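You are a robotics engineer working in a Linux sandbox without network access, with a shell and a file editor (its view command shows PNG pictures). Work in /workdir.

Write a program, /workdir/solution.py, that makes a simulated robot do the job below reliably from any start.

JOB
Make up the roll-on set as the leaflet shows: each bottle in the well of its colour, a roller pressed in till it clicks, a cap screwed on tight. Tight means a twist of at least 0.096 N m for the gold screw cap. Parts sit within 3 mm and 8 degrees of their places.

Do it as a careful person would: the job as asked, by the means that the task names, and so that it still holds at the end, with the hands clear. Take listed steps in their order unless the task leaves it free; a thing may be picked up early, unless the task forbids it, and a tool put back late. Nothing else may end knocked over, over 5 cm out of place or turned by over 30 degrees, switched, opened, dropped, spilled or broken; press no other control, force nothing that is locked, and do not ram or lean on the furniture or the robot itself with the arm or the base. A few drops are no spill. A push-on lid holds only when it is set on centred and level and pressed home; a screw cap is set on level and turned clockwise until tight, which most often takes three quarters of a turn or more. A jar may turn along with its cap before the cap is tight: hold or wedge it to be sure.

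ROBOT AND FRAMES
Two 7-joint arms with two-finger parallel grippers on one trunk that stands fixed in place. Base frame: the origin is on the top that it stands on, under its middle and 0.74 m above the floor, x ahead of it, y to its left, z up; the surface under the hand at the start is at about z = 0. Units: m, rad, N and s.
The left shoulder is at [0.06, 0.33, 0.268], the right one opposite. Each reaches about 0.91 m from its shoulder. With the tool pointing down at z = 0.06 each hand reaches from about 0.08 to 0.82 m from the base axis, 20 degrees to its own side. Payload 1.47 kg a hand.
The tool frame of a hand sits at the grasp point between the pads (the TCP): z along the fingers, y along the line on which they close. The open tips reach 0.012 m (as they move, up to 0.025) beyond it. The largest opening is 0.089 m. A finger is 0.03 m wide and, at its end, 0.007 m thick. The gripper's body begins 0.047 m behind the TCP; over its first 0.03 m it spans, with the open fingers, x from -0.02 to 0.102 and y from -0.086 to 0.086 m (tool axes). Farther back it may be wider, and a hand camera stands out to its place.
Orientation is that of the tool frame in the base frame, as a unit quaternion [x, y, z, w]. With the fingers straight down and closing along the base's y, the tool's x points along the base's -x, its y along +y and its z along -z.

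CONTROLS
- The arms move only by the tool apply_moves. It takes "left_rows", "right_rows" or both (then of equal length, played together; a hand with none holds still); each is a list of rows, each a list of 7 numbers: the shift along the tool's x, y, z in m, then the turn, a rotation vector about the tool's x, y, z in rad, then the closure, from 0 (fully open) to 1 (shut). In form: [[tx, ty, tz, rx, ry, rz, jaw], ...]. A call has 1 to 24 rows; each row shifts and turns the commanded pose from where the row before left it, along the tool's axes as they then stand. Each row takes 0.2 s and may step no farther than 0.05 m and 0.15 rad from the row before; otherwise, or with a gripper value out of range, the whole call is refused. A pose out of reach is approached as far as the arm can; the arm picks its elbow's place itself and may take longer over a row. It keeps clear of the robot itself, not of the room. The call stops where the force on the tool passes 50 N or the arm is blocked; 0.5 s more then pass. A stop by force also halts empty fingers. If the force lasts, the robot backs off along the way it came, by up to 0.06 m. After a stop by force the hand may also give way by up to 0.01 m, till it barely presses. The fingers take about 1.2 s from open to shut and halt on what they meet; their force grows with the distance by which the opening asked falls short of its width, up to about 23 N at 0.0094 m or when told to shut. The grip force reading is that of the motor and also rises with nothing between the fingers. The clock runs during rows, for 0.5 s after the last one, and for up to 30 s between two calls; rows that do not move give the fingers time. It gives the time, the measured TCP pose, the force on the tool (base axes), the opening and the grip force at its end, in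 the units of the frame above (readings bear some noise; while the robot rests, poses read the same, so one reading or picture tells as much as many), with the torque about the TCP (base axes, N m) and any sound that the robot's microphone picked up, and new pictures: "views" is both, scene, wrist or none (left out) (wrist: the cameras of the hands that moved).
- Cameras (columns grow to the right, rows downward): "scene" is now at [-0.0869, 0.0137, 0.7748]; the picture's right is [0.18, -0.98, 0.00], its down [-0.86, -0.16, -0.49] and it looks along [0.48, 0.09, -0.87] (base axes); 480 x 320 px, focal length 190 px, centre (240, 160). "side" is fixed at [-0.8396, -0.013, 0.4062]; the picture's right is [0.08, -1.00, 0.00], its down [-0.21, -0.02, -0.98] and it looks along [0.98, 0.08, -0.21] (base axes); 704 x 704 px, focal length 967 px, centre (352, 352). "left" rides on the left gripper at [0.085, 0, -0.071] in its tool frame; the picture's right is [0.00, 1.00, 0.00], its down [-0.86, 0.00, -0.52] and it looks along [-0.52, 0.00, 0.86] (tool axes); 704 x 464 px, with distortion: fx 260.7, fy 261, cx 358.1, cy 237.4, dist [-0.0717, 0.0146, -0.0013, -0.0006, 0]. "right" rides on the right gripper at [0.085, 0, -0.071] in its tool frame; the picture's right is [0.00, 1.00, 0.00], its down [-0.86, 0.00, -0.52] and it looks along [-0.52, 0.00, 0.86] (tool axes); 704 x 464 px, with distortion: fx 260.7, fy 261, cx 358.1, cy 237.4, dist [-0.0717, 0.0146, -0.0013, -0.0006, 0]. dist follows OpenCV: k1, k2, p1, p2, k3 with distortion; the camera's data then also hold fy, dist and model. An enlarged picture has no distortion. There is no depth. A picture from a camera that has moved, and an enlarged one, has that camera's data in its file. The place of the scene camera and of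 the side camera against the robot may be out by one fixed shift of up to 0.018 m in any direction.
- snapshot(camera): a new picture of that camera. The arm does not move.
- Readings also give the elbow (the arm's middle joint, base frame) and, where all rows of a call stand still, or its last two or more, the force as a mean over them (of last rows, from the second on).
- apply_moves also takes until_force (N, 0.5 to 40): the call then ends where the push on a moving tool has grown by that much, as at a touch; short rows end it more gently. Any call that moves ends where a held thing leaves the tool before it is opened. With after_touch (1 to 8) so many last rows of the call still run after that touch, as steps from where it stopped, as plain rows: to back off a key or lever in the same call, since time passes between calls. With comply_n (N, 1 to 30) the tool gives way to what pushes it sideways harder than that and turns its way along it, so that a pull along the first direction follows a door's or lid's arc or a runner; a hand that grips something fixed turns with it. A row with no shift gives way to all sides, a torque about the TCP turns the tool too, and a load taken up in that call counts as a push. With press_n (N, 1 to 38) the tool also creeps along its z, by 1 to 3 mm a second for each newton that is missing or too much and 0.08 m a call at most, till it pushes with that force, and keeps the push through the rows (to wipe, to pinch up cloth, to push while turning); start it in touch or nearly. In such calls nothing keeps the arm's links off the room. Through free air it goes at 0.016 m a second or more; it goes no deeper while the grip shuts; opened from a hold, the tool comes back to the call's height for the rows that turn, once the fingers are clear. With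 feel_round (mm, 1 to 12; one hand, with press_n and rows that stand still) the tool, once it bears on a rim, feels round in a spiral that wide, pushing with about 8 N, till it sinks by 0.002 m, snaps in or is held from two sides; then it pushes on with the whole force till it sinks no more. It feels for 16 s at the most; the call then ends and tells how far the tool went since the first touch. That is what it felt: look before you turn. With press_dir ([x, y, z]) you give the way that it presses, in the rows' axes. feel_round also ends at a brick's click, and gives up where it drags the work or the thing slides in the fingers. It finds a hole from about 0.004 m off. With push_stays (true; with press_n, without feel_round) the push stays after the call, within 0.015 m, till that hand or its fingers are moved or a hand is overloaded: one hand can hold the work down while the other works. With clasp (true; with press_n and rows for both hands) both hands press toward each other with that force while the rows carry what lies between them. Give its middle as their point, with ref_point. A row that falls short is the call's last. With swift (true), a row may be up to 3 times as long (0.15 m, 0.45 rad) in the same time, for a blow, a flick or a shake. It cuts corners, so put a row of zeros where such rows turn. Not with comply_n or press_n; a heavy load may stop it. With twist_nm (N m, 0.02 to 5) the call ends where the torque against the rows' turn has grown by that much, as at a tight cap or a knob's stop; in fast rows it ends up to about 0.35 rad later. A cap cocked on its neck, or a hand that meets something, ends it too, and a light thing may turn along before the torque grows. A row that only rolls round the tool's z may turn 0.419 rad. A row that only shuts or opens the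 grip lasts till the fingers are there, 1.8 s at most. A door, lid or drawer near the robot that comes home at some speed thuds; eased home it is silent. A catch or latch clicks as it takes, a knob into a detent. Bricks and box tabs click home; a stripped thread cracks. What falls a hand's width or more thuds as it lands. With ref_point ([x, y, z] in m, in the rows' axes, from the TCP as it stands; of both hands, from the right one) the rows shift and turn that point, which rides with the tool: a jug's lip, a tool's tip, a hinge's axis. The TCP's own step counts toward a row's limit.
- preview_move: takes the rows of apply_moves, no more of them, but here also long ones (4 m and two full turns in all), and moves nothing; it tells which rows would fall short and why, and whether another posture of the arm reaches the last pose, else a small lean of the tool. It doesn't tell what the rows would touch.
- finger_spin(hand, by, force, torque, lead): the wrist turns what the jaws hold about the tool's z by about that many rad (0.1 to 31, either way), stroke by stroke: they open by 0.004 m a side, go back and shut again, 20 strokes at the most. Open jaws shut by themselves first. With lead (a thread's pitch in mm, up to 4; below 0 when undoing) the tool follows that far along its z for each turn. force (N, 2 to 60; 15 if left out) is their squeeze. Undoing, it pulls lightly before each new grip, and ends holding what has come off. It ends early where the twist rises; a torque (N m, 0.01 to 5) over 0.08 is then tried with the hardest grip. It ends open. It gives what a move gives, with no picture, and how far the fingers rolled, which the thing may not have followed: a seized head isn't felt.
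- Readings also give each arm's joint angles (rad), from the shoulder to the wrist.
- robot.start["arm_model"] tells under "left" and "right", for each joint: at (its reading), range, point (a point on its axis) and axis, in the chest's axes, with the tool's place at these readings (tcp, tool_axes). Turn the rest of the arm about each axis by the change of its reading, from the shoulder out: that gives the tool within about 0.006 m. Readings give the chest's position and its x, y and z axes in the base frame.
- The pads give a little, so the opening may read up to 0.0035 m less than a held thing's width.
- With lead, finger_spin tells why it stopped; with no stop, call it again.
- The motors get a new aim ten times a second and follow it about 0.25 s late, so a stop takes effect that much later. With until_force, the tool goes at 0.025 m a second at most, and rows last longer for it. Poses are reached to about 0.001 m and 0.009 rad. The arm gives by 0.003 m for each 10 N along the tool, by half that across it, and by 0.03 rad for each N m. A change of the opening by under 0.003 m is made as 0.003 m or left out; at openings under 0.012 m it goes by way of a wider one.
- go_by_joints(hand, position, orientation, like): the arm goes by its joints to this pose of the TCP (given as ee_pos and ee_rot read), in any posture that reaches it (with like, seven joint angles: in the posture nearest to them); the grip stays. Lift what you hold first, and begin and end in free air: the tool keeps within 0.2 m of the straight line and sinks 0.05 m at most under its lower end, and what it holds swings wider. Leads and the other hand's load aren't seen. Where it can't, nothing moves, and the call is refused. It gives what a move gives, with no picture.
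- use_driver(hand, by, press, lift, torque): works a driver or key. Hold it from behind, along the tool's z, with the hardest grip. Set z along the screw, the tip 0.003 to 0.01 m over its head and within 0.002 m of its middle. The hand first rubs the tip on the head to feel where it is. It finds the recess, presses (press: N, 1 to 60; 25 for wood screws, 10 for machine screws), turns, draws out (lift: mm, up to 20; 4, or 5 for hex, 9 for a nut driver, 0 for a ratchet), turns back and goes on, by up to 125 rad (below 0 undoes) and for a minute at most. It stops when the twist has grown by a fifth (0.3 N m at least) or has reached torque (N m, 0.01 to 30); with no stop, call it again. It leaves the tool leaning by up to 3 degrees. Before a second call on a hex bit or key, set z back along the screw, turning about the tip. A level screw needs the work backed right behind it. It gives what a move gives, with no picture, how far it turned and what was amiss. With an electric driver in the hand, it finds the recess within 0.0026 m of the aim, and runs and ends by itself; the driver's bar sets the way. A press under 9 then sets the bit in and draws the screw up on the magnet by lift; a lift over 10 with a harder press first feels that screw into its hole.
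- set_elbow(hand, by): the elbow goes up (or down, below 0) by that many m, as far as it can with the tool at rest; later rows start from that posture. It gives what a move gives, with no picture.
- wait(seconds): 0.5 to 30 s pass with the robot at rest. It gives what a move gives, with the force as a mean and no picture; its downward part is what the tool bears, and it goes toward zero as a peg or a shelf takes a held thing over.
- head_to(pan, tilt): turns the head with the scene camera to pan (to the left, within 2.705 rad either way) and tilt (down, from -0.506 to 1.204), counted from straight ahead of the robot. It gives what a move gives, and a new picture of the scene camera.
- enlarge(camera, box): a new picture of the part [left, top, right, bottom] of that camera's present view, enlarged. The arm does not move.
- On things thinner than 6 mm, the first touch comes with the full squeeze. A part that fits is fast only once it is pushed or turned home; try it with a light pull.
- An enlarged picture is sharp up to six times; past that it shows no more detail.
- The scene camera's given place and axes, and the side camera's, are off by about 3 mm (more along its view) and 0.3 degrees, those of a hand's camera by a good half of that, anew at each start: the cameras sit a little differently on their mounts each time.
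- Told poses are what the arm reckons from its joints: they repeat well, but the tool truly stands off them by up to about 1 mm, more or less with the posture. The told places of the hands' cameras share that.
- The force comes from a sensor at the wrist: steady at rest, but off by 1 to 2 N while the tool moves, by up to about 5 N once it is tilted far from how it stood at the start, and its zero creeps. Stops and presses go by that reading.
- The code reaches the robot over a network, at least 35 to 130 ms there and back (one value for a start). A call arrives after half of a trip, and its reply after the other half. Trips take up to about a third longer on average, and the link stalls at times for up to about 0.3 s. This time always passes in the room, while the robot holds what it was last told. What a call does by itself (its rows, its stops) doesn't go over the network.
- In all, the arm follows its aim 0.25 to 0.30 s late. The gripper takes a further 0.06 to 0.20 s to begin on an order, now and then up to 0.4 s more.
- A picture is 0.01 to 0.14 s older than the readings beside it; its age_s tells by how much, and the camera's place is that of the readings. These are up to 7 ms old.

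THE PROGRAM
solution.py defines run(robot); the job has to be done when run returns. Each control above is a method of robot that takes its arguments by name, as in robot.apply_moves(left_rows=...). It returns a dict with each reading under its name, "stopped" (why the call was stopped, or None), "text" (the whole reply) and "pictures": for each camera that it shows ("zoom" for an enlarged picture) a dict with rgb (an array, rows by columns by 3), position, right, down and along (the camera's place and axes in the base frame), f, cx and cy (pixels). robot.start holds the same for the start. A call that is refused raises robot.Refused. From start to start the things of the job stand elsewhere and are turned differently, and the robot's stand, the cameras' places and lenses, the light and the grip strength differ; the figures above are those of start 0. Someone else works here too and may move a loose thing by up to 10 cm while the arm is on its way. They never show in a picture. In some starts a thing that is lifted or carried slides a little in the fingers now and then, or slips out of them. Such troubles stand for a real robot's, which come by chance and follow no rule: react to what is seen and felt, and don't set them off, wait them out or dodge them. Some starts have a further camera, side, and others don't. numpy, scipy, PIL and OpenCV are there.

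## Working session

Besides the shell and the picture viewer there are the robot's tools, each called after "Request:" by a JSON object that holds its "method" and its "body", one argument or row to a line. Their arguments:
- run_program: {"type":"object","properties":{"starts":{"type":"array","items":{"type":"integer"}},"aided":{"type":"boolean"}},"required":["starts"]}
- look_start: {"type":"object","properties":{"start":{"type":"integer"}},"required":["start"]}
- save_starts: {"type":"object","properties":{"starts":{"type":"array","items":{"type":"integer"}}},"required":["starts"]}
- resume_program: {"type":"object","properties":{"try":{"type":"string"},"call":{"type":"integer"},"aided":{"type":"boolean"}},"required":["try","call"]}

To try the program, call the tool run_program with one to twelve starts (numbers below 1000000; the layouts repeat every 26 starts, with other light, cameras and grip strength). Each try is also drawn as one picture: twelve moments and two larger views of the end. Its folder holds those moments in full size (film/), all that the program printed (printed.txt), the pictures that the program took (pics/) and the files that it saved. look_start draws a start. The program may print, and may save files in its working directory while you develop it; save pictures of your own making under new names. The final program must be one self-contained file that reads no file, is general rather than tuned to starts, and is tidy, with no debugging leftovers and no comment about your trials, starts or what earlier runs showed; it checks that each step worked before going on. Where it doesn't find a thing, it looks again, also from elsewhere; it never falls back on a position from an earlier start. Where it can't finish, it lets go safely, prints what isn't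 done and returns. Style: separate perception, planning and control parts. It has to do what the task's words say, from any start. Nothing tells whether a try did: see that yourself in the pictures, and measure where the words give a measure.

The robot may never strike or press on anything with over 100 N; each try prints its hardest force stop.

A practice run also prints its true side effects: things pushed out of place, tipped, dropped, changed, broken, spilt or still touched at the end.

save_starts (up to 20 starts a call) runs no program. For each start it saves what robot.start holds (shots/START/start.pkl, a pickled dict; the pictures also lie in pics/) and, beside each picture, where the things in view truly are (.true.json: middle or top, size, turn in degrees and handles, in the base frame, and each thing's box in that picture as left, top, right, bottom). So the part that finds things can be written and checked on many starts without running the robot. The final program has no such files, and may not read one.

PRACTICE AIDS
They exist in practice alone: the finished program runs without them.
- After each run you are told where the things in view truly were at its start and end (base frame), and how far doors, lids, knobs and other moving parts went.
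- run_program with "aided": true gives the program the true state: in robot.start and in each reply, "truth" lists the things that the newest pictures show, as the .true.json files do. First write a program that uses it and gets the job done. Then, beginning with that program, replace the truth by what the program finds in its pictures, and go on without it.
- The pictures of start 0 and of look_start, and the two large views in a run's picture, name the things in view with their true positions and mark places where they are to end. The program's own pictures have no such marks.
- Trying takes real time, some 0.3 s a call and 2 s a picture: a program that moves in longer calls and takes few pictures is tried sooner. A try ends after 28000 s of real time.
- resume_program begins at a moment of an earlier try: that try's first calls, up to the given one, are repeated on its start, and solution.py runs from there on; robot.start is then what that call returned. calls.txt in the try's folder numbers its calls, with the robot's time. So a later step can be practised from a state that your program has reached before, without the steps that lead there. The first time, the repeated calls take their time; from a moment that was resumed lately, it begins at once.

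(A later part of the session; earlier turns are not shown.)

```bash
cd /workdir && cat dev/src/20_models.py dev/src/36_scene.py dev/src/40_arm.py
```

```text
# --- The parts. Each has its origin at its middle and its z axis toward its top. ---

BOTTLE = Solid(square((14.1, -33), (14.1, 18.2), (11.8, 21.3)), lathe((9.2, 21), (9.2, 32.5), (8.7, 33)))
ROLLER_SHELL = Solid(lathe((4.6, -12), (5.65, -10.3), (5.65, -3)), lathe((9, -3), (9, -1.4)),
                     lathe((7.1, -1.4), (7.1, 7), (6, 8.1)))
ROLLER = Solid(*ROLLER_SHELL.pieces, lathe(*[(5 * np.cos(a), 7 + 5 * np.sin(a)) for a in np.linspace(0.2, 1.5, 5)]))
FLANGE_UNDERSIDE = -3 * MM
CAP = Solid(lathe((12.5, -16), (13, -15.5), (13, 15.2), (12.2, 16)))


@dataclass(frozen=True, eq=False)
class Kind:
    """A kind of part.

    `shell` is the portion that shows its colour, and `rests` are the tilts at which it can lie or stand.
    The hand that fits it holds it from the top down to the height `upper`; a hand that passes it on
    holds it from the bottom up to `lower`. `widths` are those of its upper, lower and widest portion.
    """
    name: str
    solid: Solid
    shell: Solid
    rests: tuple
    round: bool
    upper: float
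    lower: float
    widths: tuple

    @property
    def length(self):
        return 2 * self.solid.high[2]


BOTTLES = Kind("bottle", BOTTLE, BOTTLE, (0, 90 * DEG), False, 2 * MM, -3 * MM, (0.028, 0.028, 0.028))
ROLLERS = Kind("roller", ROLLER, ROLLER_SHELL, (0, 100.5 * DEG, 180 * DEG), True, -1 * MM, -4.3 * MM, (0.014, 0.011, 0.018))
CAPS = Kind("cap", CAP, CAP, (0, 90 * DEG, 180 * DEG), True, -1 * MM, -4.5 * MM, (0.026, 0.026, 0.026))
OIL_COLOURS = ("red", "green", "blue", "purple")
KIND_OF_COLOUR = {**dict.fromkeys(OIL_COLOURS, BOTTLES), "pale": ROLLERS, "gold": CAPS}


class Part(Body):
    """A part of the set. Its colour tells its kind; `flat` says that it rests on a level surface."""

    def __init__(self, colour, at, flat=False):
        self.colour, self.kind, self.flat = colour, KIND_OF_COLOUR[colour], flat
        super().__init__(f"{colour} {self.kind.name}", self.kind.solid, at)


# --- The board, in its own frame: origin on the table, x along the wells, y to the front. ---

BOARD_TOP = 0.009
RACK_TOP = 0.021
STAND_TOP = 0.039
WELL_PITCH = 0.064
WELL_FLOOR = 0.019
ROLLER_HOME = 0.036
CAP_LOOSE = 0.044
CAP_HOME = 0.038
THREAD_PITCH = 0.003
WELL_OFFSETS = WELL_PITCH * np.array([-1.5, -0.5, 0.5, 1.5])
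WELL_FRAME = Solid(square((22.75, -0.05), (22.75, 0.05)))
FURNITURE = {
    "table": Solid(block((-600, 605), (-400, 445), (-100, 0))),
    "board": Solid(block((-360, 360), (-75, 75), (-20, 9))),
    "stand": Solid(block((-135, 135), (-38, 38), (0, 39))),
    "near rack": Solid(block((-270, -170), (23, 57), (0, 21))),
    "far rack": Solid(block((170, 270), (23, 57), (0, 21))),
    "back wall": Solid(block((-2000, 2000), (-600, -345), (-100, 2000))),
    "shelf": Solid(block((-1000, 600), (-400, -110), (730, 1200))),
    "shelf brackets": Solid(block((-1000, 600), (-400, -290), (650, 1200))),
    "headroom": Solid(block((-2000, 2000), (-2000, 2000), (760, 1200))),
    "chair": Solid(block((-1100, -620), (-400, -280), (-700, 230))),
    "end wall": Solid(block((602, 800), (-2000, 2000), (-100, 2000))),
}

# --- The leaflet on its easel: origin at the middle of its foot, y to the front. ---

LEAFLET_FOOT = Solid(np.vstack([block((-210, 210), (0,), (0, 2)), block((-210, 210), (-57,), (100,))]))
LEAFLET = Solid(np.vstack([block((-210, 210), (4, -193), (0, 2)), block((-210, 210), (-148, -152), (265,))]))
UNSEEN = Solid(block((150, 1500), (-1500, 1500), (-100, 268)))

# --- The robot's own fixed parts; the mast turns with the head. ---

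MAST = Solid(lathe((50, 0), (50, 47), (43, 90), sides=12), block((-100, 70), (-31, 31), (88, 118)),
             np.vstack([block((-19, 19), (-19, 19), (110,)), block((-145, -100), (-22, 22), (760,))]))
ARM_FOOT = Solid(lathe((65, 0), (65, 10), sides=12), lathe((50, 0), (50, 160), (62, 230), (62, 330), sides=12))
ARM_GUARD = Solid(lathe((69, 0), (69, 160), sides=24) + 0.016 * X)  # the robot keeps its hands out of this

# --- The gripper, in the tool frame. ---

FULL_OPENING = 0.0888
FINGER_HALF_WIDTH = 0.015
CAMERA_MOUNT = pose((0.085, 0, -0.071), frame([-0.5177, 0, 0.8556], Y))


def tip_reach(opening):
    """How far the fingertips stand beyond the TCP: the fingers swing on links."""
    return np.sqrt(0.0535 ** 2 - ((opening - 0.0179) / 2) ** 2) - 0.028


def finger_plate(inner, outer, half_width, end):
    """Corners of a finger's plate with its rounded end, in mm from the pad's face and from the tip."""
    arc = [(half_width - 3.4 * (1 - np.cos(a)), end - 3.4 * (1 - np.sin(a))) for a in np.linspace(0, np.pi / 2, 5)]
    return np.array([(side * x, y, z) for x, z in arc + [(half_width, -36)] for side in (-1, 1) for y in (inner, outer)]) * MM


def fingers(opening):
    """The two fingers at this opening: pad, plate and backing bar of each."""
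    one = [finger_plate(0.3, 2.5, 14.55, -1.6), finger_plate(2.5, 7.55, 15, 0), block((-7, 7), (7.55, 14.5), (-45, -9.2))]
    return Solid(*[(piece + (0, opening / 2, tip_reach(opening))) * (1, side, 1) for side in (-1, 1) for piece in one])


class Scene:
    """What is known of the table: the furniture, the loose parts and how many parts are fitted in each well."""

    def __init__(self, arms, head_pan):
        self.usual_pan = self.pan = head_pan
        self.mast = Body("mast", MAST, pose(rotation=turn(Z, head_pan)))
        self.robot_bodies = [self.mast] + [arm.foot for arm in arms]
        self.board, self.wells = None, {}
        self.leaflet = Body("unseen things", UNSEEN, np.eye(4))
        self.loose = []
        self.stacks = dict.fromkeys(OIL_COLOURS, 0)

    def turn_mast(self, pan):
        self.pan, self.mast.pose = pan, pose(rotation=turn(Z, pan))

    def furniture(self):
        if self.board is None:
            return [self.leaflet, *self.robot_bodies]
        return [Body(name, solid, self.board) for name, solid in FURNITURE.items()] + [self.leaflet, *self.robot_bodies]

    def fitted(self):
        return [Part(colour, self.well(oil) @ pose(height * Z)) for oil, count in self.stacks.items()
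                for colour, height in ((oil, 0), ("pale", ROLLER_HOME), ("gold", CAP_HOME))[:count]]

    def bodies(self, but=None):
        return self.furniture() + self.fitted() + [part for part in self.loose if part is not but]

    def known(self):
        """The bodies that stay put and whose colours could be taken for those of a loose part."""
        frames = [Body("well frame", well_frame(offset), shifted(self.board, STAND_TOP * Z)) for offset in self.wells.values()]
        return frames + [self.leaflet, *self.robot_bodies, *self.fitted()]

    def backdrops(self, colour):
        """The large bodies against which a part of this colour does not stand out."""
        return [self.leaflet, Body("stand", FURNITURE["stand"], self.board)] if colour == "pale" else []

    def well(self, colour):
        """The pose of a bottle that stands in the well of a colour."""
        return self.board @ pose((self.wells[colour], 0, WELL_FLOOR + BOTTLES.length / 2))


# ======================================================================================
# PLANNING
# ======================================================================================

def about(axis, angles):
    """Rotations about y (axis 1) or z (axis 2), one for each angle."""
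    angles = np.asarray(angles, float)
    i, j = (axis + 1) % 3, (axis + 2) % 3
    matrices = np.zeros(angles.shape + (3, 3))
    matrices[..., axis, axis] = 1
    matrices[..., i, i] = matrices[..., j, j] = np.cos(angles)
    matrices[..., j, i] = np.sin(angles)
    matrices[..., i, j] = -np.sin(angles)
    return matrices


def wrapped(angles):
    return (angles + np.pi) % (2 * np.pi) - np.pi


class Arm:
    """Kinematics of one arm, whose joints turn about z, y, z, y, z, y, z when it stands upright."""

    LIMIT_MARGIN = np.array([0.2, 0.2, 0.2, 0.07, 0.2, 0.15, 0.12])
    LINK_RADII = np.array([0.095, 0.06, 0.065, 0.082, 0.06, 0.052, 0.052, 0.058, 0.048, 0.042])
    CORNER_RADII = LINK_RADII + 0.017 * (np.arange(10) == 7)  # the wrist's motor housing juts out at its ends

    def __init__(self, model, chest):
        points, axes = np.array(model["point"]) + chest, unit(model["axis"])
        upright, tool = np.eye(4), pose(np.array(model["tcp"]) + chest, np.array(model["tool_axes"]).T)
        joints, self.signs = [], np.ones(7)
        for i, reading in enumerate(model["at"]):
            point, axis = to_world(upright, points[i]), upright[:3, :3] @ axes[i]
            joints.append(point)
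            self.signs[i] = np.sign(axis[2 - i % 2])
            back = turn(axis, -reading)
            upright = pose(point - back @ point, back) @ upright
        tool = upright @ tool
        self.shoulder = joints[1]
        self.upper, self.fore, self.last = joints[3] - joints[1], joints[5] - joints[3], tool[:3, 3] - joints[5]
        self.tool_axes = np.round(tool[:3, :3])
        self.low = np.array(model["range"])[:, 0] + self.LIMIT_MARGIN
        self.high = np.array(model["range"])[:, 1] - self.LIMIT_MARGIN
        self.foot = Body("arm foot", ARM_FOOT, pose(self.shoulder * (1, 1, 0)))
        self.guard = Body("arm guard", ARM_GUARD, self.foot.pose)

    def forward(self, postures):
        """Tool poses, and the centres of the spheres that cover the links, for joint angles."""
        q = np.atleast_2d(postures) * self.signs
        upper = about(2, q[:, 0]) @ about(1, q[:, 1]) @ about(2, q[:, 2])
        fore = upper @ about(1, q[:, 3])
        last = fore @ about(2, q[:, 4]) @ about(1, q[:, 5])
        elbow = self.shoulder + upper @ self.upper
        wrist = elbow + fore @ self.fore
        tools = np.tile(np.eye(4), (len(q), 1, 1))
        tools[:, :3, :3] = last @ about(2, q[:, 6]) @ self.tool_axes
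        tools[:, :3, 3] = wrist + last @ self.last
        links = [self.shoulder + upper @ (self.upper * share) for share in ((0, 0, 0), (0, 0, 0.38), (0.4, 0, 0.68))]
        links += [elbow] + [wrist - fore @ (self.fore * (0, 0, share)) for share in (0.72, 0.48, 0.24, 0)]
        links += [wrist + last @ (self.last * share) for share in ((0.9, 0, 0.03), (1, 0, 0.26))]
        return tools, np.stack(links, axis=1)

    def tool(self, posture):
        return self.forward(posture)[0][0]

    def postures(self, tool, step=0.04):
        """All postures that reach a tool pose, sampled along the last joint's range."""
        q7 = np.arange(-np.pi, np.pi, step)
        last = tool[:3, :3] @ self.tool_axes.T @ about(2, -q7)
        span = tool[:3, 3] - last @ self.last - self.shoulder
        lengths = norm(self.upper), norm(self.fore)
        bend = (norm(span) ** 2 - lengths[0] ** 2 - lengths[1] ** 2) / (2 * lengths[0] * lengths[1])
        straight = np.arctan2(self.upper[0], self.upper[2]) - np.arctan2(self.fore[0], self.fore[2])
        q4 = straight + np.arccos(np.clip(bend, -1, 1))
        in_fore = about(1, -q4) @ self.upper + self.fore
        in_last = np.einsum("nji,nj->ni", last, span)
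        lean = in_fore[:, 2] / np.hypot(in_last[:, 0], in_last[:, 2])
        solvable = (np.abs(bend) < 0.97) & (np.abs(lean) < 1)
        found = []
        for wrist_side in (-1, 1):
            q6 = wrapped(wrist_side * np.arccos(np.clip(lean, -1, 1)) - np.arctan2(in_last[:, 0], in_last[:, 2]))
            turned = np.einsum("nij,nj->ni", about(1, q6), in_last)
            q5 = np.arctan2(in_fore[:, 1], in_fore[:, 0]) - np.arctan2(turned[:, 1], turned[:, 0])
            upper = last @ about(1, -q6) @ about(2, -q5) @ about(1, -q4)
            for side in (-1, 1):
                q1 = np.arctan2(side * upper[:, 1, 2], side * upper[:, 0, 2])
                q2 = side * np.arccos(np.clip(upper[:, 2, 2], -1, 1))
                q3 = np.arctan2(side * upper[:, 2, 1], -side * upper[:, 2, 0])
                found.append(np.column_stack([q1, q2, q3, q4, wrapped(q5), q6, q7])[solvable])
        found = np.vstack(found) * self.signs
        return found[((found > self.low) & (found < self.high)).all(1)]

    def follow(self, posture, tool):
        """The posture that the arm slides into when its tool moves a short way to this pose."""
        posture = np.array(posture, float)
        for _ in range(6):
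            tools = self.forward(np.vstack([posture, posture + 1e-4 * np.eye(7)]))[0]
            turns = Rotation.from_matrix(tool[:3, :3] @ tools[:, :3, :3].transpose(0, 2, 1)).as_rotvec()
            misses = np.hstack([tool[:3, 3] - tools[:, :3, 3], 0.3 * turns])
            slope = (misses[0] - misses[1:]).T / 1e-4
            posture += slope.T @ np.linalg.solve(slope @ slope.T + 1e-4 * np.eye(6), misses[0])
        in_range = (posture > self.low - 0.7 * self.LIMIT_MARGIN) & (posture < self.high + 0.7 * self.LIMIT_MARGIN)
        return posture if in_range.all() and norm(misses[0]) < MM else None


ARM_BERTH = 0.03
SELF_BERTH = 0.018
ELBOW_LIMIT = -0.105


def awkwardness(postures):
    """How far postures are from the plain one with the elbow up and the wrist unturned."""
    q = np.abs(postures)
    return 0.8 * q[..., 2] ** 2 + 0.12 * q[..., 4] ** 2 + 0.3 * np.maximum(q[..., 1] - 0.9, 0) ** 2


def travel(start, postures):
    """A measure of the time and the sweep that it takes to go from one posture to others."""
    change = np.abs(postures - start)
    return 0.4 * change.max(-1) + 0.12 * change[..., :6].sum(-1)


def hand_spheres(opening, fine=False):
    """Spheres (x, y, z, radius) that cover the gripper; `fine` gives the fingers as surface points."""
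    half, tip = opening / 2 / MM, tip_reach(opening) / MM
    spheres = [(0, y, z, r) for y in (-28, 0, 28) for z, r in ((-68, 25), (-95, 30))]
    spheres += [(x, y, -58, 13) for x in (-10, 10) for y in (-38, 38)]
    spheres += [(0, -12, -132, 38), (0, 12, -132, 38), (-38, 0, -86, 22), (-38, 0, -105, 22),
                (89, 0, -79, 22), (62, 0, -100, 13)]
    joint, knuckle = np.array([0, half + 11, tip - 45, 15]), np.array([0, half + 43 - half ** 2 / 200, tip - 65 - 0.36 * half, 11])
    finger = [joint, (joint + knuckle) / 2, knuckle]
    if fine:
        finger += [(x, half + y, tip - z, 0) for x in np.linspace(-15, 15, 7) for y in (0, 7.5)
                   for z in ((0 if abs(x) < 15 else 2), 6, 12, 19, 27, 36)]
        finger += [(x, half + 10.5, tip - z, 4.5) for x in (-3.5, 3.5) for z in (12, 18, 25, 32)]
    else:
        finger += [(x, half + 4, tip - z, 10) for x in (-8, 8) for z in (7, 24)]
    spheres += [(x, side * y, z, r) for x, y, z, r in finger for side in (-1, 1)]
    return np.array(spheres) * MM


def cover(body):
    """Spheres (x, y, z, radius) that cover a part."""
    radius, half_length = norm(body.solid.corners[:, :2]).max(), body.solid.high[2]
    heights = np.linspace(-1, 1, 3) * (half_length - 0.6 * radius)
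    return np.column_stack([to_world(body.pose, np.outer(heights, Z)), np.full(3, 1.1 * radius)])


def placed(tools, spheres):
    """Centres of the tool's spheres for each tool pose."""
    return spheres[:, :3] @ tools[:, :3, :3].transpose(0, 2, 1) + tools[:, None, :3, 3]


def gaps_to(bodies, centres, radii, horizon=0.06):
    """For each row of spheres, its least distance from the bodies, up to the horizon."""
    gaps = np.full(len(centres), horizon)
    if not len(centres):
        return gaps
    low, high = centres.min((0, 1)), centres.max((0, 1))
    middle, extent = (low + high)[None] / 2, norm(high - low) / 2 + np.max(radii) + horizon
    for body in bodies:
        if body.distance(middle)[0] < extent:
            gaps = np.minimum(gaps, (body.distance(centres) - radii).min(-1))
    return gaps


def gaps_between(centres, radii, others, other_radii):
    """For each row of spheres, its least distance from the other spheres."""
    squared = (centres ** 2).sum(-1)[..., None] + (others ** 2).sum(-1)[..., None, :]
    distances = np.sqrt(np.maximum(squared - 2 * centres @ np.swapaxes(others, -1, -2), 0))
    return (distances - radii[:, None] - other_radii).min((1, 2))


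class Space:
    """The room that one arm has, with the things about it and the other arm at rest."""

    def __init__(self, arm, spheres, bodies, robot_bodies, other):
        self.arm, self.spheres, self.bodies, self.robot_bodies, self.other = arm, spheres, bodies, robot_bodies, other

    def occupied(self, posture, wide=0.0):
        """Centres and radii of the spheres that cover the arm and its hand, with a `wide` berth round the links."""
        tools, links = self.arm.forward(posture)
        return np.vstack([links[0], placed(tools, self.spheres)[0]]), np.r_[Arm.LINK_RADII + wide, self.spheres[:, 3]]

    def gaps(self, postures, with_hand=True, sliding=False):
        """The clearance of each posture; without the hand, only the hand's to the robot counts.

        The arm goes by its joints only with a wide berth to the robot's own parts; it may slide closer.
        """
        tools, links = self.arm.forward(postures)
        hand, hand_radii, link_radii = placed(tools, self.spheres), self.spheres[:, 3], Arm.LINK_RADII
        outer, outer_radii = np.hstack([links[:, 6:], hand]), np.r_[link_radii[6:], hand_radii]
        berth = 0 if sliding else SELF_BERTH
        gaps = [gaps_to(self.bodies, links[:, 2:], Arm.CORNER_RADII[2:]),
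                gaps_to([self.arm.foot] if sliding else self.robot_bodies, outer, outer_radii, 0.08) - berth,
                gaps_between(hand, hand_radii, links[:, :6], link_radii[:6]) - berth,
                gaps_between(links, link_radii, *self.other),
                links[:, 3, 0] - ELBOW_LIMIT]
        if with_hand:
            gaps += [gaps_to(self.bodies, hand, hand_radii), gaps_between(hand, hand_radii, *self.other)]
        return np.min(gaps, axis=0)

    def best_posture(self, tool, start, margin=0.012, then=()):
        """The cheapest clear posture for a tool pose from which the tool can go on straight to `then`."""
        postures = self.arm.postures(tool)
        if not len(postures):
            return None, np.inf
        costs = awkwardness(postures) + travel(start, postures)
        order = np.argsort(costs)[:160]
        postures, gaps = postures[order], self.gaps(postures[order], with_hand=False)
        costs = np.where(gaps > margin, costs[order] + 30 * np.maximum(0.04 - gaps, 0), np.inf)
        for i in np.argsort(costs)[:24:4]:
            if np.isfinite(costs[i]) and all(self.leads_to(postures[i], goal, margin) for goal in then):
                return postures[i], costs[i]
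        return None, np.inf

    def leads_to(self, posture, tool, margin):
        end = self.arm.follow(posture, tool)
        return end is not None and self.gaps(end, with_hand=False, sliding=True)[0] > margin / 2

    def advance(self, a, b, margin):
        """The farthest posture on the even way from a to b that is reached clear of things, or None.

        Both a and b count as clear; where one of them has less room than the margin, the way may too.
        """
        postures = np.linspace(a, b, int(np.abs(b - a).max() / 0.03) + 3)
        tips, gaps = self.arm.forward(postures)[0][:, :3, 3], self.gaps(postures)
        leaving, arriving = (np.minimum(gaps[end] + 0.1 * norm(tips - tips[end]), margin) for end in (0, -1))
        if (gaps >= np.minimum(leaving, arriving) - 0.002).all():
            return b
        good = np.flatnonzero(np.cumprod(gaps >= leaving - 0.002) * (gaps >= leaving))
        return postures[good[-2]] if len(good) > 4 else None

    def grow(self, tree, target, margin):
        """Add to a tree of ways the one that comes nearest to a posture, and return it."""
        way = tree[np.argmin(travel(np.array([way[-1] for way in tree]), target))]
        end = self.advance(way[-1], target, margin)
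        if end is not None:
            tree.append(way + [end])
            return tree[-1]
        return None

    def path(self, start, goal, margin, seed=0):
        """Postures to pass from the start to the goal, found by growing a tree from each end; or None."""
        random, trees = np.random.default_rng(seed), ([[start]], [[goal]])
        raised = (self.arm.follow(q, shifted(self.arm.tool(q), rise * Z)) for rise in (0.05, 0.12) for q in (start, goal))
        drawn = (np.clip(start + random.random(7) * (goal - start) + random.normal(0, 0.25 + i / 500, 7), self.arm.low, self.arm.high)
                 for i in range(500))
        for i, target in enumerate(itertools.chain([goal], raised, drawn)):
            if i and (target is None or self.gaps(target)[0] < margin):
                continue
            first = (i + 1) % 2 if i else 0
            way = self.grow(trees[first], target, margin)
            other = way and self.grow(trees[1 - first], way[-1], margin)
            if other and other[-1] is way[-1]:
                return self.smoothed((way + other[-2::-1])[::1 - 2 * first], margin)
        return None

    def smoothed(self, postures, margin):
        kept = [0]
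        while kept[-1] < len(postures) - 1:
            i = kept[-1]
            kept.append(next(j for j in range(len(postures) - 1, i, -1)
                             if j == i + 1 or self.advance(postures[i], postures[j], margin) is postures[j]))
        return [postures[i] for i in kept]

    def legs(self, a, b, loaded):
        """The even way from a to b, cut into legs that the robot takes as they are planned.

        An empty hand has to keep near the straight way. A loaded one is led along it, so the two must nearly agree.
        """
        tools = self.arm.forward(np.linspace(a, b, 13))[0]
        straight = np.array([between(tools[0], tools[-1], share) for share in np.linspace(0, 1, len(tools))])
        if loaded:
            short = np.abs(b - a).max() < 1 and norm(placed(tools, self.spheres) - placed(straight, self.spheres)).max() < 0.01
        else:
            tips = tools[:, :3, 3]
            short = norm(tips - straight[:, :3, 3]).max() < 0.15 and tips[[0, -1], 2].min() - tips[:, 2].min() < 0.035
        return [b] if short else self.legs(a, (a + b) / 2, loaded) + self.legs((a + b) / 2, b, loaded)
```

```bash
cd /workdir && cat dev/src/50_plan.py
```

```text
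OTHER = {"left": "right", "right": "left"}
FIT, PASS, SHIFT, PUSH, ROLL = "fit", "pass", "shift", "push", "roll"
LEAST_COSTS = {FIT: 0, PASS: 1, SHIFT: 4, PUSH: 6, ROLL: 6.5}
CLEAR_HEIGHT = 0.32
HOVER = 0.08
STANDOFF = 0.055
OPEN_PLACE = np.array([0.04, 0.15, 0])


@dataclass(eq=False)
class Grasps:
    """Holds on a part that share a use and a width; `tools` are the tool's poses in the part's frame.

    The use is to FIT the part from above, to PASS it to the other hand, or just to SHIFT it into the open.
    The open fingers have to clear `span`, and they shut to `width`.
    """
    use: str
    span: float
    width: float
    tools: np.ndarray
    costs: np.ndarray


def all_round(kind, use, span, width, holds):
    """Grasps from (tool, cost) pairs, repeated round the part's axis."""
    rolls = np.array([pose(rotation=turn(Z, roll * DEG)) for roll in range(0, 360, 15 if kind.round else 90)])
    tools, costs = map(np.array, zip(*holds))
    return Grasps(use, span, width, (rolls[:, None] @ tools).reshape(-1, 4, 4), np.tile(costs, len(rolls)) + LEAST_COSTS[use])


def pad_pose(pitch, tip, width):
    """The tool's pose with the middle of its fingertips at `tip`; pitch 0 is from the top, 90 degrees from the side."""
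    return pose(tip, turn(Y, pitch + np.pi)) @ pose((0, 0, -tip_reach(width)))


@functools.cache
def direct_grasps(kind):
    """Holds on the upper portion along the axis, and holds on the lower portion that leave the upper one free."""
    upper_width, lower_width, widest = kind.widths
    fitting = [(pad_pose(0, (kind.upper + short) * Z, upper_width), 100 * short)
               for short in np.array((0, 1.5, 3.5) if kind is ROLLERS else (0, 5)) * MM]
    pitches = {ROLLERS: (90, 180), CAPS: (90, 105, 165, 180), BOTTLES: (90, 105, 120, 135)}[kind]
    depths = {ROLLERS: (6, 4.5), CAPS: (8, 5), BOTTLES: (8, 3.5, -1)}[kind]
    passing = []
    for degrees, depth in itertools.product(pitches, depths):
        pitch = degrees * DEG
        corner = -depth * MM * (135 - degrees) / 45 if degrees < 150 else FINGER_HALF_WIDTH * (degrees - 120) / 60
        tip = corner + FINGER_HALF_WIDTH * np.cos(pitch), 0, kind.lower - FINGER_HALF_WIDTH * np.sin(pitch)
        cost = 0.08 * (depths[0] - depth) + 0.02 * min(degrees - 90, 180 - degrees)
        passing.append((pad_pose(pitch, tip, lower_width) @ pose(rotation=turn(Z, np.pi)), cost))
    span = max(lower_width, widest - 3 * MM)
    return all_round(kind, FIT, upper_width, upper_width, fitting), all_round(kind, PASS, span, lower_width, passing)


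@functools.cache
def shifting_grasps(kind):
    """Holds across the middle from any side, and holds from one flat end to the other."""
    middle, families = (-2.2 * MM if kind is ROLLERS else 0) * Z, []
    for endwise in (False,) if kind is ROLLERS else (False, True):
        width, holds = kind.length if endwise else kind.widths[2], []
        for pitch, flipped, depth, aside in itertools.product(
                (90,) if endwise else range(0, 181, 15), (False, True), (7, 5), (0, -4, 4, -8, 8, -11, 11)):
            tool = pose(middle, turn(X, endwise * 90 * DEG)) @ pad_pose(pitch * DEG, (0, 0, 0), width)
            cost = 0.1 * (7 - depth) + 0.006 * aside ** 2 + 0.6 * endwise
            holds.append((tool @ pose((aside * MM, 0, depth * MM), turn(Z, np.pi * flipped)), cost))
        families.append(all_round(kind, SHIFT, width, width, holds))
    return families


def backed_off(tool, distance):
    return tool @ pose((0, 0, -distance))


def short_of(tool):
    """Where a taking hand waits: back and to one side, so that its camera sees the part from two ways as it comes."""
    return tool @ pose((-0.025, 0, -STANDOFF))


@dataclass(eq=False)
class Pick:
    """A plan to take up a part, or to push or roll it by a `shove` of the tool; `hold` is the tool's pose in the part's frame.

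    With the head at `pan`, the arm goes by its joints to `posture`, where the tool is `back` short of the hold,
    and slides on from there.
    """
    part: Part
    use: str
    hold: np.ndarray
    width: float
    opening: float
    cost: float
    shove: np.ndarray = field(default_factory=lambda: np.zeros(3))
    side: str = None
    posture: np.ndarray = None
    back: float = HOVER
    pan: float = None

    @property
    def tool(self):
        return self.part.pose @ self.hold


def roomy(tools, costs, bodies, hand, also=np.zeros((0, 4))):
    """The indices and costs of the best tool poses for which a hand has room, also on its way in."""
    leans = np.arccos(np.clip(-tools[:, 2, 2], -1, 1))
    sweep = np.vstack([hand - (0, 0, back, 0) for back in (0, 0.012, 0.035, HOVER)] + [also])
    sweep[:, 3] += 0.03 * np.maximum(-sweep[:, 2], 0)
    kept = np.flatnonzero(leans < 50 * DEG)
    for spheres, most in ((hand[hand[:, 2] > hand[:, 2].max() - 3 * MM], 400), (hand, 150), (sweep, 40)):
        gaps = gaps_to(bodies, placed(tools[kept], spheres), spheres[:, 3], horizon=0.004)
        totals = costs[kept] + 2 * leans[kept] ** 2 + 0.5 * np.maximum(3 - gaps / MM, 0)
        order = [i for i in np.argsort(totals) if gaps[i] > 1.2 * MM][:most]
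        kept, totals = kept[order], totals[order]
    return zip(kept, totals)


def clear_picks(part, grasps, bodies):
    """The picks among these grasps for which the hand has room as it comes in open and then shuts."""
    tools, shut, picks = part.pose @ grasps.tools, hand_spheres(grasps.width, fine=True), []
    for slack, cramped in ((0.012, 0), (0.007, 0.4), (0.004, 1.2)):
        opening = min(grasps.span + slack, FULL_OPENING)
        picks += [Pick(part, grasps.use, grasps.tools[i], grasps.width, opening, cost)
                  for i, cost in roomy(tools, grasps.costs + cramped, bodies, hand_spheres(opening, fine=True), shut)]
    return picks


# Rings of points that mark out the room which a hand needs over a place.
FUNNEL = np.array([radius * heading(angle) + height * Z for angle in np.arange(16) * np.pi / 8 for radius, height in
                   np.array([(15, 4), (28, 4), (41, 4), (54, 4), (60, 40), (90, 90), (130, 140)]) * MM])


def crowding(bodies, places):
    """The share of the hand's room over each place that things take up."""
    points = (places[:, None] + FUNNEL).reshape(-1, 1, 3)
    return (gaps_to(bodies, points, 0) < 2 * MM).reshape(len(places), -1).mean(1)


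def pushing_tools(part, way):
    """Tool poses, with their costs, for shut fingertips that stand behind a part, flat or edgewise to its way."""
    heights, across = to_world(part.pose, part.solid.corners)[:, 2], np.cross(Z, way)
    height = min(np.ptp(heights), 0.028)
    rear = -(part.solid.corners @ (way @ part.pose[:3, :3])).min()
    tips = fingers(0).corners
    leans = [turn(way, lean * DEG) for lean in (0, 20, -20, 35, -35, 47, -47)] + [turn(across, lean * DEG) for lean in (25, -25)]
    for lean, facing in itertools.product(leans, (across, -across, way, -way)):
        rotation, edgewise = lean @ frame(-Z, facing), abs(facing @ way)
        depths = tips @ rotation[2]
        lowest = rotation @ tips[depths < depths.min() + MM].mean(0)
        for level, behind, aside in itertools.product((0.3, 0.5, 0.75), (4, 7, 10, 13), (0, 5, -5, 10, -10)):
            tip = part.centre * (1, 1, 0) + (heights.min() + level * height) * Z + aside * MM * across
            tip -= (rear + (behind + 6 * edgewise) * MM) * way
            yield pose(tip - lowest, rotation), 15 * (level - 0.35) ** 2 + 0.005 * (1 + 3 * edgewise) * aside ** 2 + 0.5 * edgewise


def rolling_tools(part, way):
    """Tool poses, with their costs, for shut fingertips that stand just over a lying part."""
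    corners = to_world(part.pose, part.solid.corners)
    top = corners[corners[:, 2] > corners[:, 2].max() - 0.3 * MM].mean(0)
    for facing, ahead in itertools.product((way, -way), (-4, 0, 5)):
        yield pose(top + (tip_reach(0) + 2 * MM) * Z + ahead * MM * way, frame(-Z, facing)), 0.05 * (ahead + 4)


def ways_out(part, bodies, open_place, ways, shortest, longest):
    """The best free shift of a part along each way, with its cost, those toward the most room first."""
    corners, runs, shifts = to_world(part.pose, part.solid.corners), np.arange(0, longest + MM, 0.005), []
    foot = np.r_[part.centre[:2], corners[:, 2].min()]
    for way in ways:
        gaps = gaps_to(bodies, corners[corners[:, 2] > foot[2] + 3 * MM] + runs[:, None, None] * way, 0)
        free = np.cumprod(gaps > min(gaps[0], 1.5 * MM) - 0.5 * MM) > 0
        ends = foot + np.outer(runs[free & (runs > shortest - MM)], way)
        if len(ends):
            costs = 10 * crowding(bodies, ends) + 6 * (norm(ends - open_place) - norm(foot - open_place)) + 5 * norm(ends - foot)
            shifts.append((costs.min(), ends[costs.argmin()] - foot))
    return sorted(shifts, key=lambda pair: pair[0])


def clear_shoves(part, use, bodies, open_place):
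    """Ways to push a part toward where there is more room, or to roll it there: the fingers then go twice as far."""
    ways, hand, picks = list(map(heading, np.arange(24) * 15 * DEG)), hand_spheres(0, fine=True), []
    if use == PUSH:
        tools_for, shoves = pushing_tools, ways_out(part, bodies, open_place, ways, 0.025, 0.08)[:12]
    else:
        ways = [way for way in ways if part.kind.round and abs(part.axis[2]) < 0.5 and abs(way @ part.axis) < 0.35]
        tools_for, shoves = rolling_tools, [(cost, 2 * shift) for cost, shift in ways_out(part, bodies, open_place, ways, 0.015, 0.015)]
    for cost, shove in shoves:
        tools, costs = map(np.array, zip(*tools_for(part, unit(shove))))
        for i, total in roomy(tools, costs + LEAST_COSTS[use] + cost, bodies + [part], hand):
            track = np.array([shifted(tools[i], share * shove) for share in np.linspace(0, 1, 7)])
            if gaps_to(bodies, placed(track, hand), hand[:, 3]).min() > 1.2 * MM:
                picks.append(Pick(part, use, inverse(part.pose) @ tools[i], 0, 0, total, shove))
    return picks


class Planner:
    """Chooses holds, postures and places for the two arms in a scene."""

    def __init__(self, arms, scene):
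        self.arms, self.scene = arms, scene
        self.meetings = {}

    def space(self, side, spheres=None, other=None):
        """The room for one arm; without `other`, the other arm is taken to make way."""
        if other is None:
            other = self.arms[OTHER[side]].shoulder[None], Arm.LINK_RADII[:1] + ARM_BERTH
        spheres = hand_spheres(0.04) if spheres is None else spheres
        return Space(self.arms[side], spheres, self.scene.bodies(), self.scene.robot_bodies, other)

    def picks(self, part, use):
        bodies = self.scene.bodies(but=part) + [arm.guard for arm in self.arms.values()]
        if use in (PUSH, ROLL):
            return clear_shoves(part, use, bodies, to_world(self.scene.board, OPEN_PLACE))
        families = shifting_grasps(part.kind) if use == SHIFT else direct_grasps(part.kind)
        return [pick for grasps in families if grasps.use == use for pick in clear_picks(part, grasps, bodies)]

    def pick(self, parts, postures, shunned=(), uses=tuple(LEAST_COSTS)):
        """The best way to get at one of these parts, or None; ways like the shunned picks cost more."""
        best, least = None, np.inf
        for use in uses:
            picks = [pick for part in parts if least > LEAST_COSTS[use] + 0.8 for pick in self.picks(part, use)]
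            for pick, side in itertools.product(sorted(picks, key=lambda pick: pick.cost)[:300], postures):
                cost = pick.cost + sum(drawback(pick, side, earlier) for earlier in shunned)
                for back, detour in ((HOVER, 0), (2 * HOVER, 0.8)):
                    if cost + detour + 0.3 < least:
                        posture, effort = self.space(side, hand_spheres(pick.opening)).best_posture(
                            backed_off(pick.tool, back), postures[side], then=[pick.tool, shifted(pick.tool, pick.shove)])
                        if cost + detour + 0.4 * effort < least and self.berth(side, posture, postures) is not None:
                            least = cost + detour + 0.4 * effort
                            best = replace(pick, cost=least, side=side, posture=posture, back=back, pan=self.scene.pan)
        return best

    def pick_at_any_pan(self, parts, postures, shunned):
        """The best pick; for a part close by, the head may turn so that the plate under its mast is out of the way."""
        present, best = self.scene.pan, None
        bearings = [np.arctan2(part.centre[1], part.centre[0]) for part in parts if norm(part.centre) < 0.14]
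        for pan in [self.scene.usual_pan] + [bearing - np.copysign(np.pi / 2, bearing) for bearing in bearings]:
            if best is None or best.cost > 3:
                self.scene.turn_mast(pan)
                pick = self.pick(parts, postures, shunned)
                if best is None or pick and pick.cost < best.cost - 0.2:
                    best = pick
        self.scene.turn_mast(present)
        return best

    def meeting_tools(self, load):
        """Poses for the giving tool such that both tools lean alike, with a cost for each place."""
        axis = load[:3, 2]
        pitch = angle_between(Z, -axis)
        places = itertools.product((0.2, 0.27, 0.34, 0.41), (-0.12, -0.04, 0.04, 0.12, 0.2, 0.28), (0.11, 0.15, 0.2, 0.27, 0.34))
        for place, way, skew in itertools.product(places, np.arange(0, 360, 30) * DEG, (0, -20 * DEG, 20 * DEG)):
            along = np.sin(pitch / 2 + skew) * heading(way) - np.cos(pitch / 2 + skew) * Z
            rotation = frame(along, -Z)
            over_stand = FURNITURE["stand"].distance(to_local(self.scene.board, np.array([place]) * (1, 1, 0)))[0] < 0.03
            yield pose(place - rotation @ load[:3, 3], rotation), 8 * place[2] + abs(skew) + 0.7 * over_stand

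    def ranked_meetings(self, giver, load, kind):
        """Meeting places with their costs, in the order of their ease for both arms; it is kept for like holds."""
        key = giver, round(angle_between(Z, load[:3, 2]) / (15 * DEG))
        if key not in self.meetings:
            toward, ranked = unit(self.arms[OTHER[giver]].shoulder - self.arms[giver].shoulder), []
            for tool, cost in self.meeting_tools(load):
                if unit(tool[:3, 2] * (1, 1, 0)) @ toward > 0.4:
                    tools = tool, taking_tools(tool, tool @ load, kind)[0]
                    for side, goal in zip((giver, OTHER[giver]), tools):
                        cost += awkwardness(self.arms[side].postures(goal, 0.2)).min(initial=np.inf)
                    ranked.append((cost, tool))
            self.meetings[key] = sorted((pair for pair in ranked if np.isfinite(pair[0])), key=lambda pair: pair[0])
        return self.meetings[key]

    def meetings_for(self, giver, load, postures):
        """Costs, postures of the giver, and postures of the taker short of the part, for passing on a held part."""
        taker, kind = OTHER[giver], load.kind
        giving = np.vstack([hand_spheres(kind.widths[1] + 0.012), cover(load)])
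        taking, space = hand_spheres(kind.widths[2] + 0.012), self.space(giver, giving)
        for cost, tool in self.ranked_meetings(giver, load.pose, kind)[:300]:
            if gaps_to(space.bodies, placed(tool[None], giving), giving[:, 3])[0] < 0.02:
                continue
            give, effort = space.best_posture(tool, postures[giver], 0.02, then=[backed_off(tool, STANDOFF)])
            if give is None:
                continue
            other = self.space(taker, taking, space.occupied(give, ARM_BERTH))
            retreat = self.arms[giver].follow(give, backed_off(tool, STANDOFF))
            for goal in taking_tools(tool, tool @ load.pose, kind):
                take, other_effort = other.best_posture(short_of(goal), postures[taker], 0.02, then=[goal])
                if take is None or not hands_clear(tool, giving, goal, taking):
                    continue
                gaps = (other.gaps(take)[0], self.space(giver, giving, other.occupied(take, ARM_BERTH)).gaps(retreat)[0],
                        self.space(taker, taking).gaps(self.arms[taker].follow(take, goal), sliding=True)[0] - 0.008)
                if min(gaps) > 0.008:
                    yield cost + 0.3 * (effort + other_effort) + 30 * np.maximum(0.045 - np.array(gaps), 0).sum(), give, take

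    def meetings_by_ease(self, giver, load, postures):
        found = itertools.islice(self.meetings_for(giver, load, postures), 16)
        return [meeting[1:] for meeting in sorted(found, key=lambda meeting: meeting[0])]

    def parks(self, side):
        """Postures in which an arm waits high above the table."""
        arm, space = self.arms[side], self.space(side, hand_spheres(FULL_OPENING))
        outward = np.sign(arm.shoulder[1])
        for degrees, radius in itertools.product((-10, 10, -30, 50, 100), (0.3, 0.26)):
            way = heading(outward * degrees * DEG)
            postures = arm.postures(pose(arm.shoulder * (1, 1, 0) + radius * way + 0.33 * Z, frame(-Z, -way)))
            for posture in postures[np.argsort(awkwardness(postures))[:1]]:
                if space.gaps(posture)[0] > 0.025:
                    yield posture

    def berth(self, side, posture, postures):
        """A posture for the other arm, its present one if that will do, that leaves room for this one's."""
        other = OTHER[side]
        centres, radii = self.space(side, hand_spheres(FULL_OPENING)).occupied(posture)
        for berth in itertools.chain([postures[other]], self.parks(other)):
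            if gaps_between(centres[None], radii, *self.space(other, hand_spheres(FULL_OPENING)).occupied(berth))[0] > 0.03 + ARM_BERTH:
                return berth
        return None

    def reach(self, side, tools, start, spheres=None, back=HOVER):
        """Of several tool poses, the easiest to come down to, and the posture `back` short of it."""
        space, options = self.space(side, spheres), []
        for tool, cost in tools:
            posture, effort = space.best_posture(backed_off(tool, back), start, then=[tool])
            if posture is not None and space.gaps(posture)[0] > 0.01:
                options.append((cost + effort, tool, posture))
        return min(options, key=lambda option: option[0])[1:] if options else (None, None)

    def open_places(self):
        """Places on the table in front of the board where a part can be laid, the roomiest and most central first."""
        offsets = np.array(list(itertools.product(np.arange(-0.2, 0.25, 0.02), np.arange(-0.02, 0.1, 0.02), [0.0])))
        places = to_world(self.scene.board, OPEN_PLACE + offsets)
        return places[np.argsort(crowding(self.scene.bodies(), places) + 0.05 * norm(offsets))]


def resting_pose(part, place):
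    """The pose in which a part rests at a place, turned as little as may be from its present one."""
    rest = min(part.kind.rests, key=lambda rest: abs(rest - angle_between(part.axis, Z)))
    axis = np.cos(rest) * Z + np.sin(rest) * unit(part.axis * (1, 1, 0))
    rotation = turn(unit(np.cross(part.axis, axis)), angle_between(part.axis, axis)) @ part.pose[:3, :3]
    return pose(place + resting_height(part.kind, rotation) * Z, rotation)


def yawed(at, angle):
    return pose(at[:3, 3], turn(Z, angle) @ at[:3, :3])


def likeness(a, b):
    return np.exp(-(norm(a[:3, 3] - b[:3, 3]) / 0.03) ** 2 - (norm(rotation_between(a, b)) / 0.6) ** 2)


def drawback(pick, side, earlier):
    """The cost of a pick that is like an earlier one, or that shoves a part back the way it came."""
    repeating = likeness(pick.tool, earlier.tool) if (earlier.side, earlier.use) == (side, pick.use) else 0
    undoing = max(-unit(pick.shove) @ unit(earlier.shove), 0) if norm(pick.part.centre - earlier.part.centre) < 0.1 else 0
    return 3 * repeating + 2 * undoing


def taking_tools(giving_tool, held, kind):
    """The two poses in which the other hand takes a part's upper portion, closing across the giver's fingers."""
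    reach = to_local(held, to_world(giving_tool, fingers(kind.widths[1]).corners))
    top = reach[norm(reach[:, :2]) < 0.035, 2].max()
    tip = held @ pose((0, 0, max(kind.upper, top + 3 * MM) + tip_reach(kind.widths[0])))
    return [pose(tip[:3, 3], frame(-tip[:3, 2], sign * giving_tool[:3, 1])) for sign in (1, -1)]


def hands_clear(tool, spheres, other_tool, other_spheres):
    """Whether two hands keep apart, leaving aside their fingertips, which interlace."""
    bulk, other_bulk = (hand[hand[:, 2] < -0.03] for hand in (spheres, other_spheres))
    return gaps_between(placed(tool[None], bulk), bulk[:, 3], placed(other_tool[None], other_bulk)[0], other_bulk[:, 3])[0] > 0.008
```

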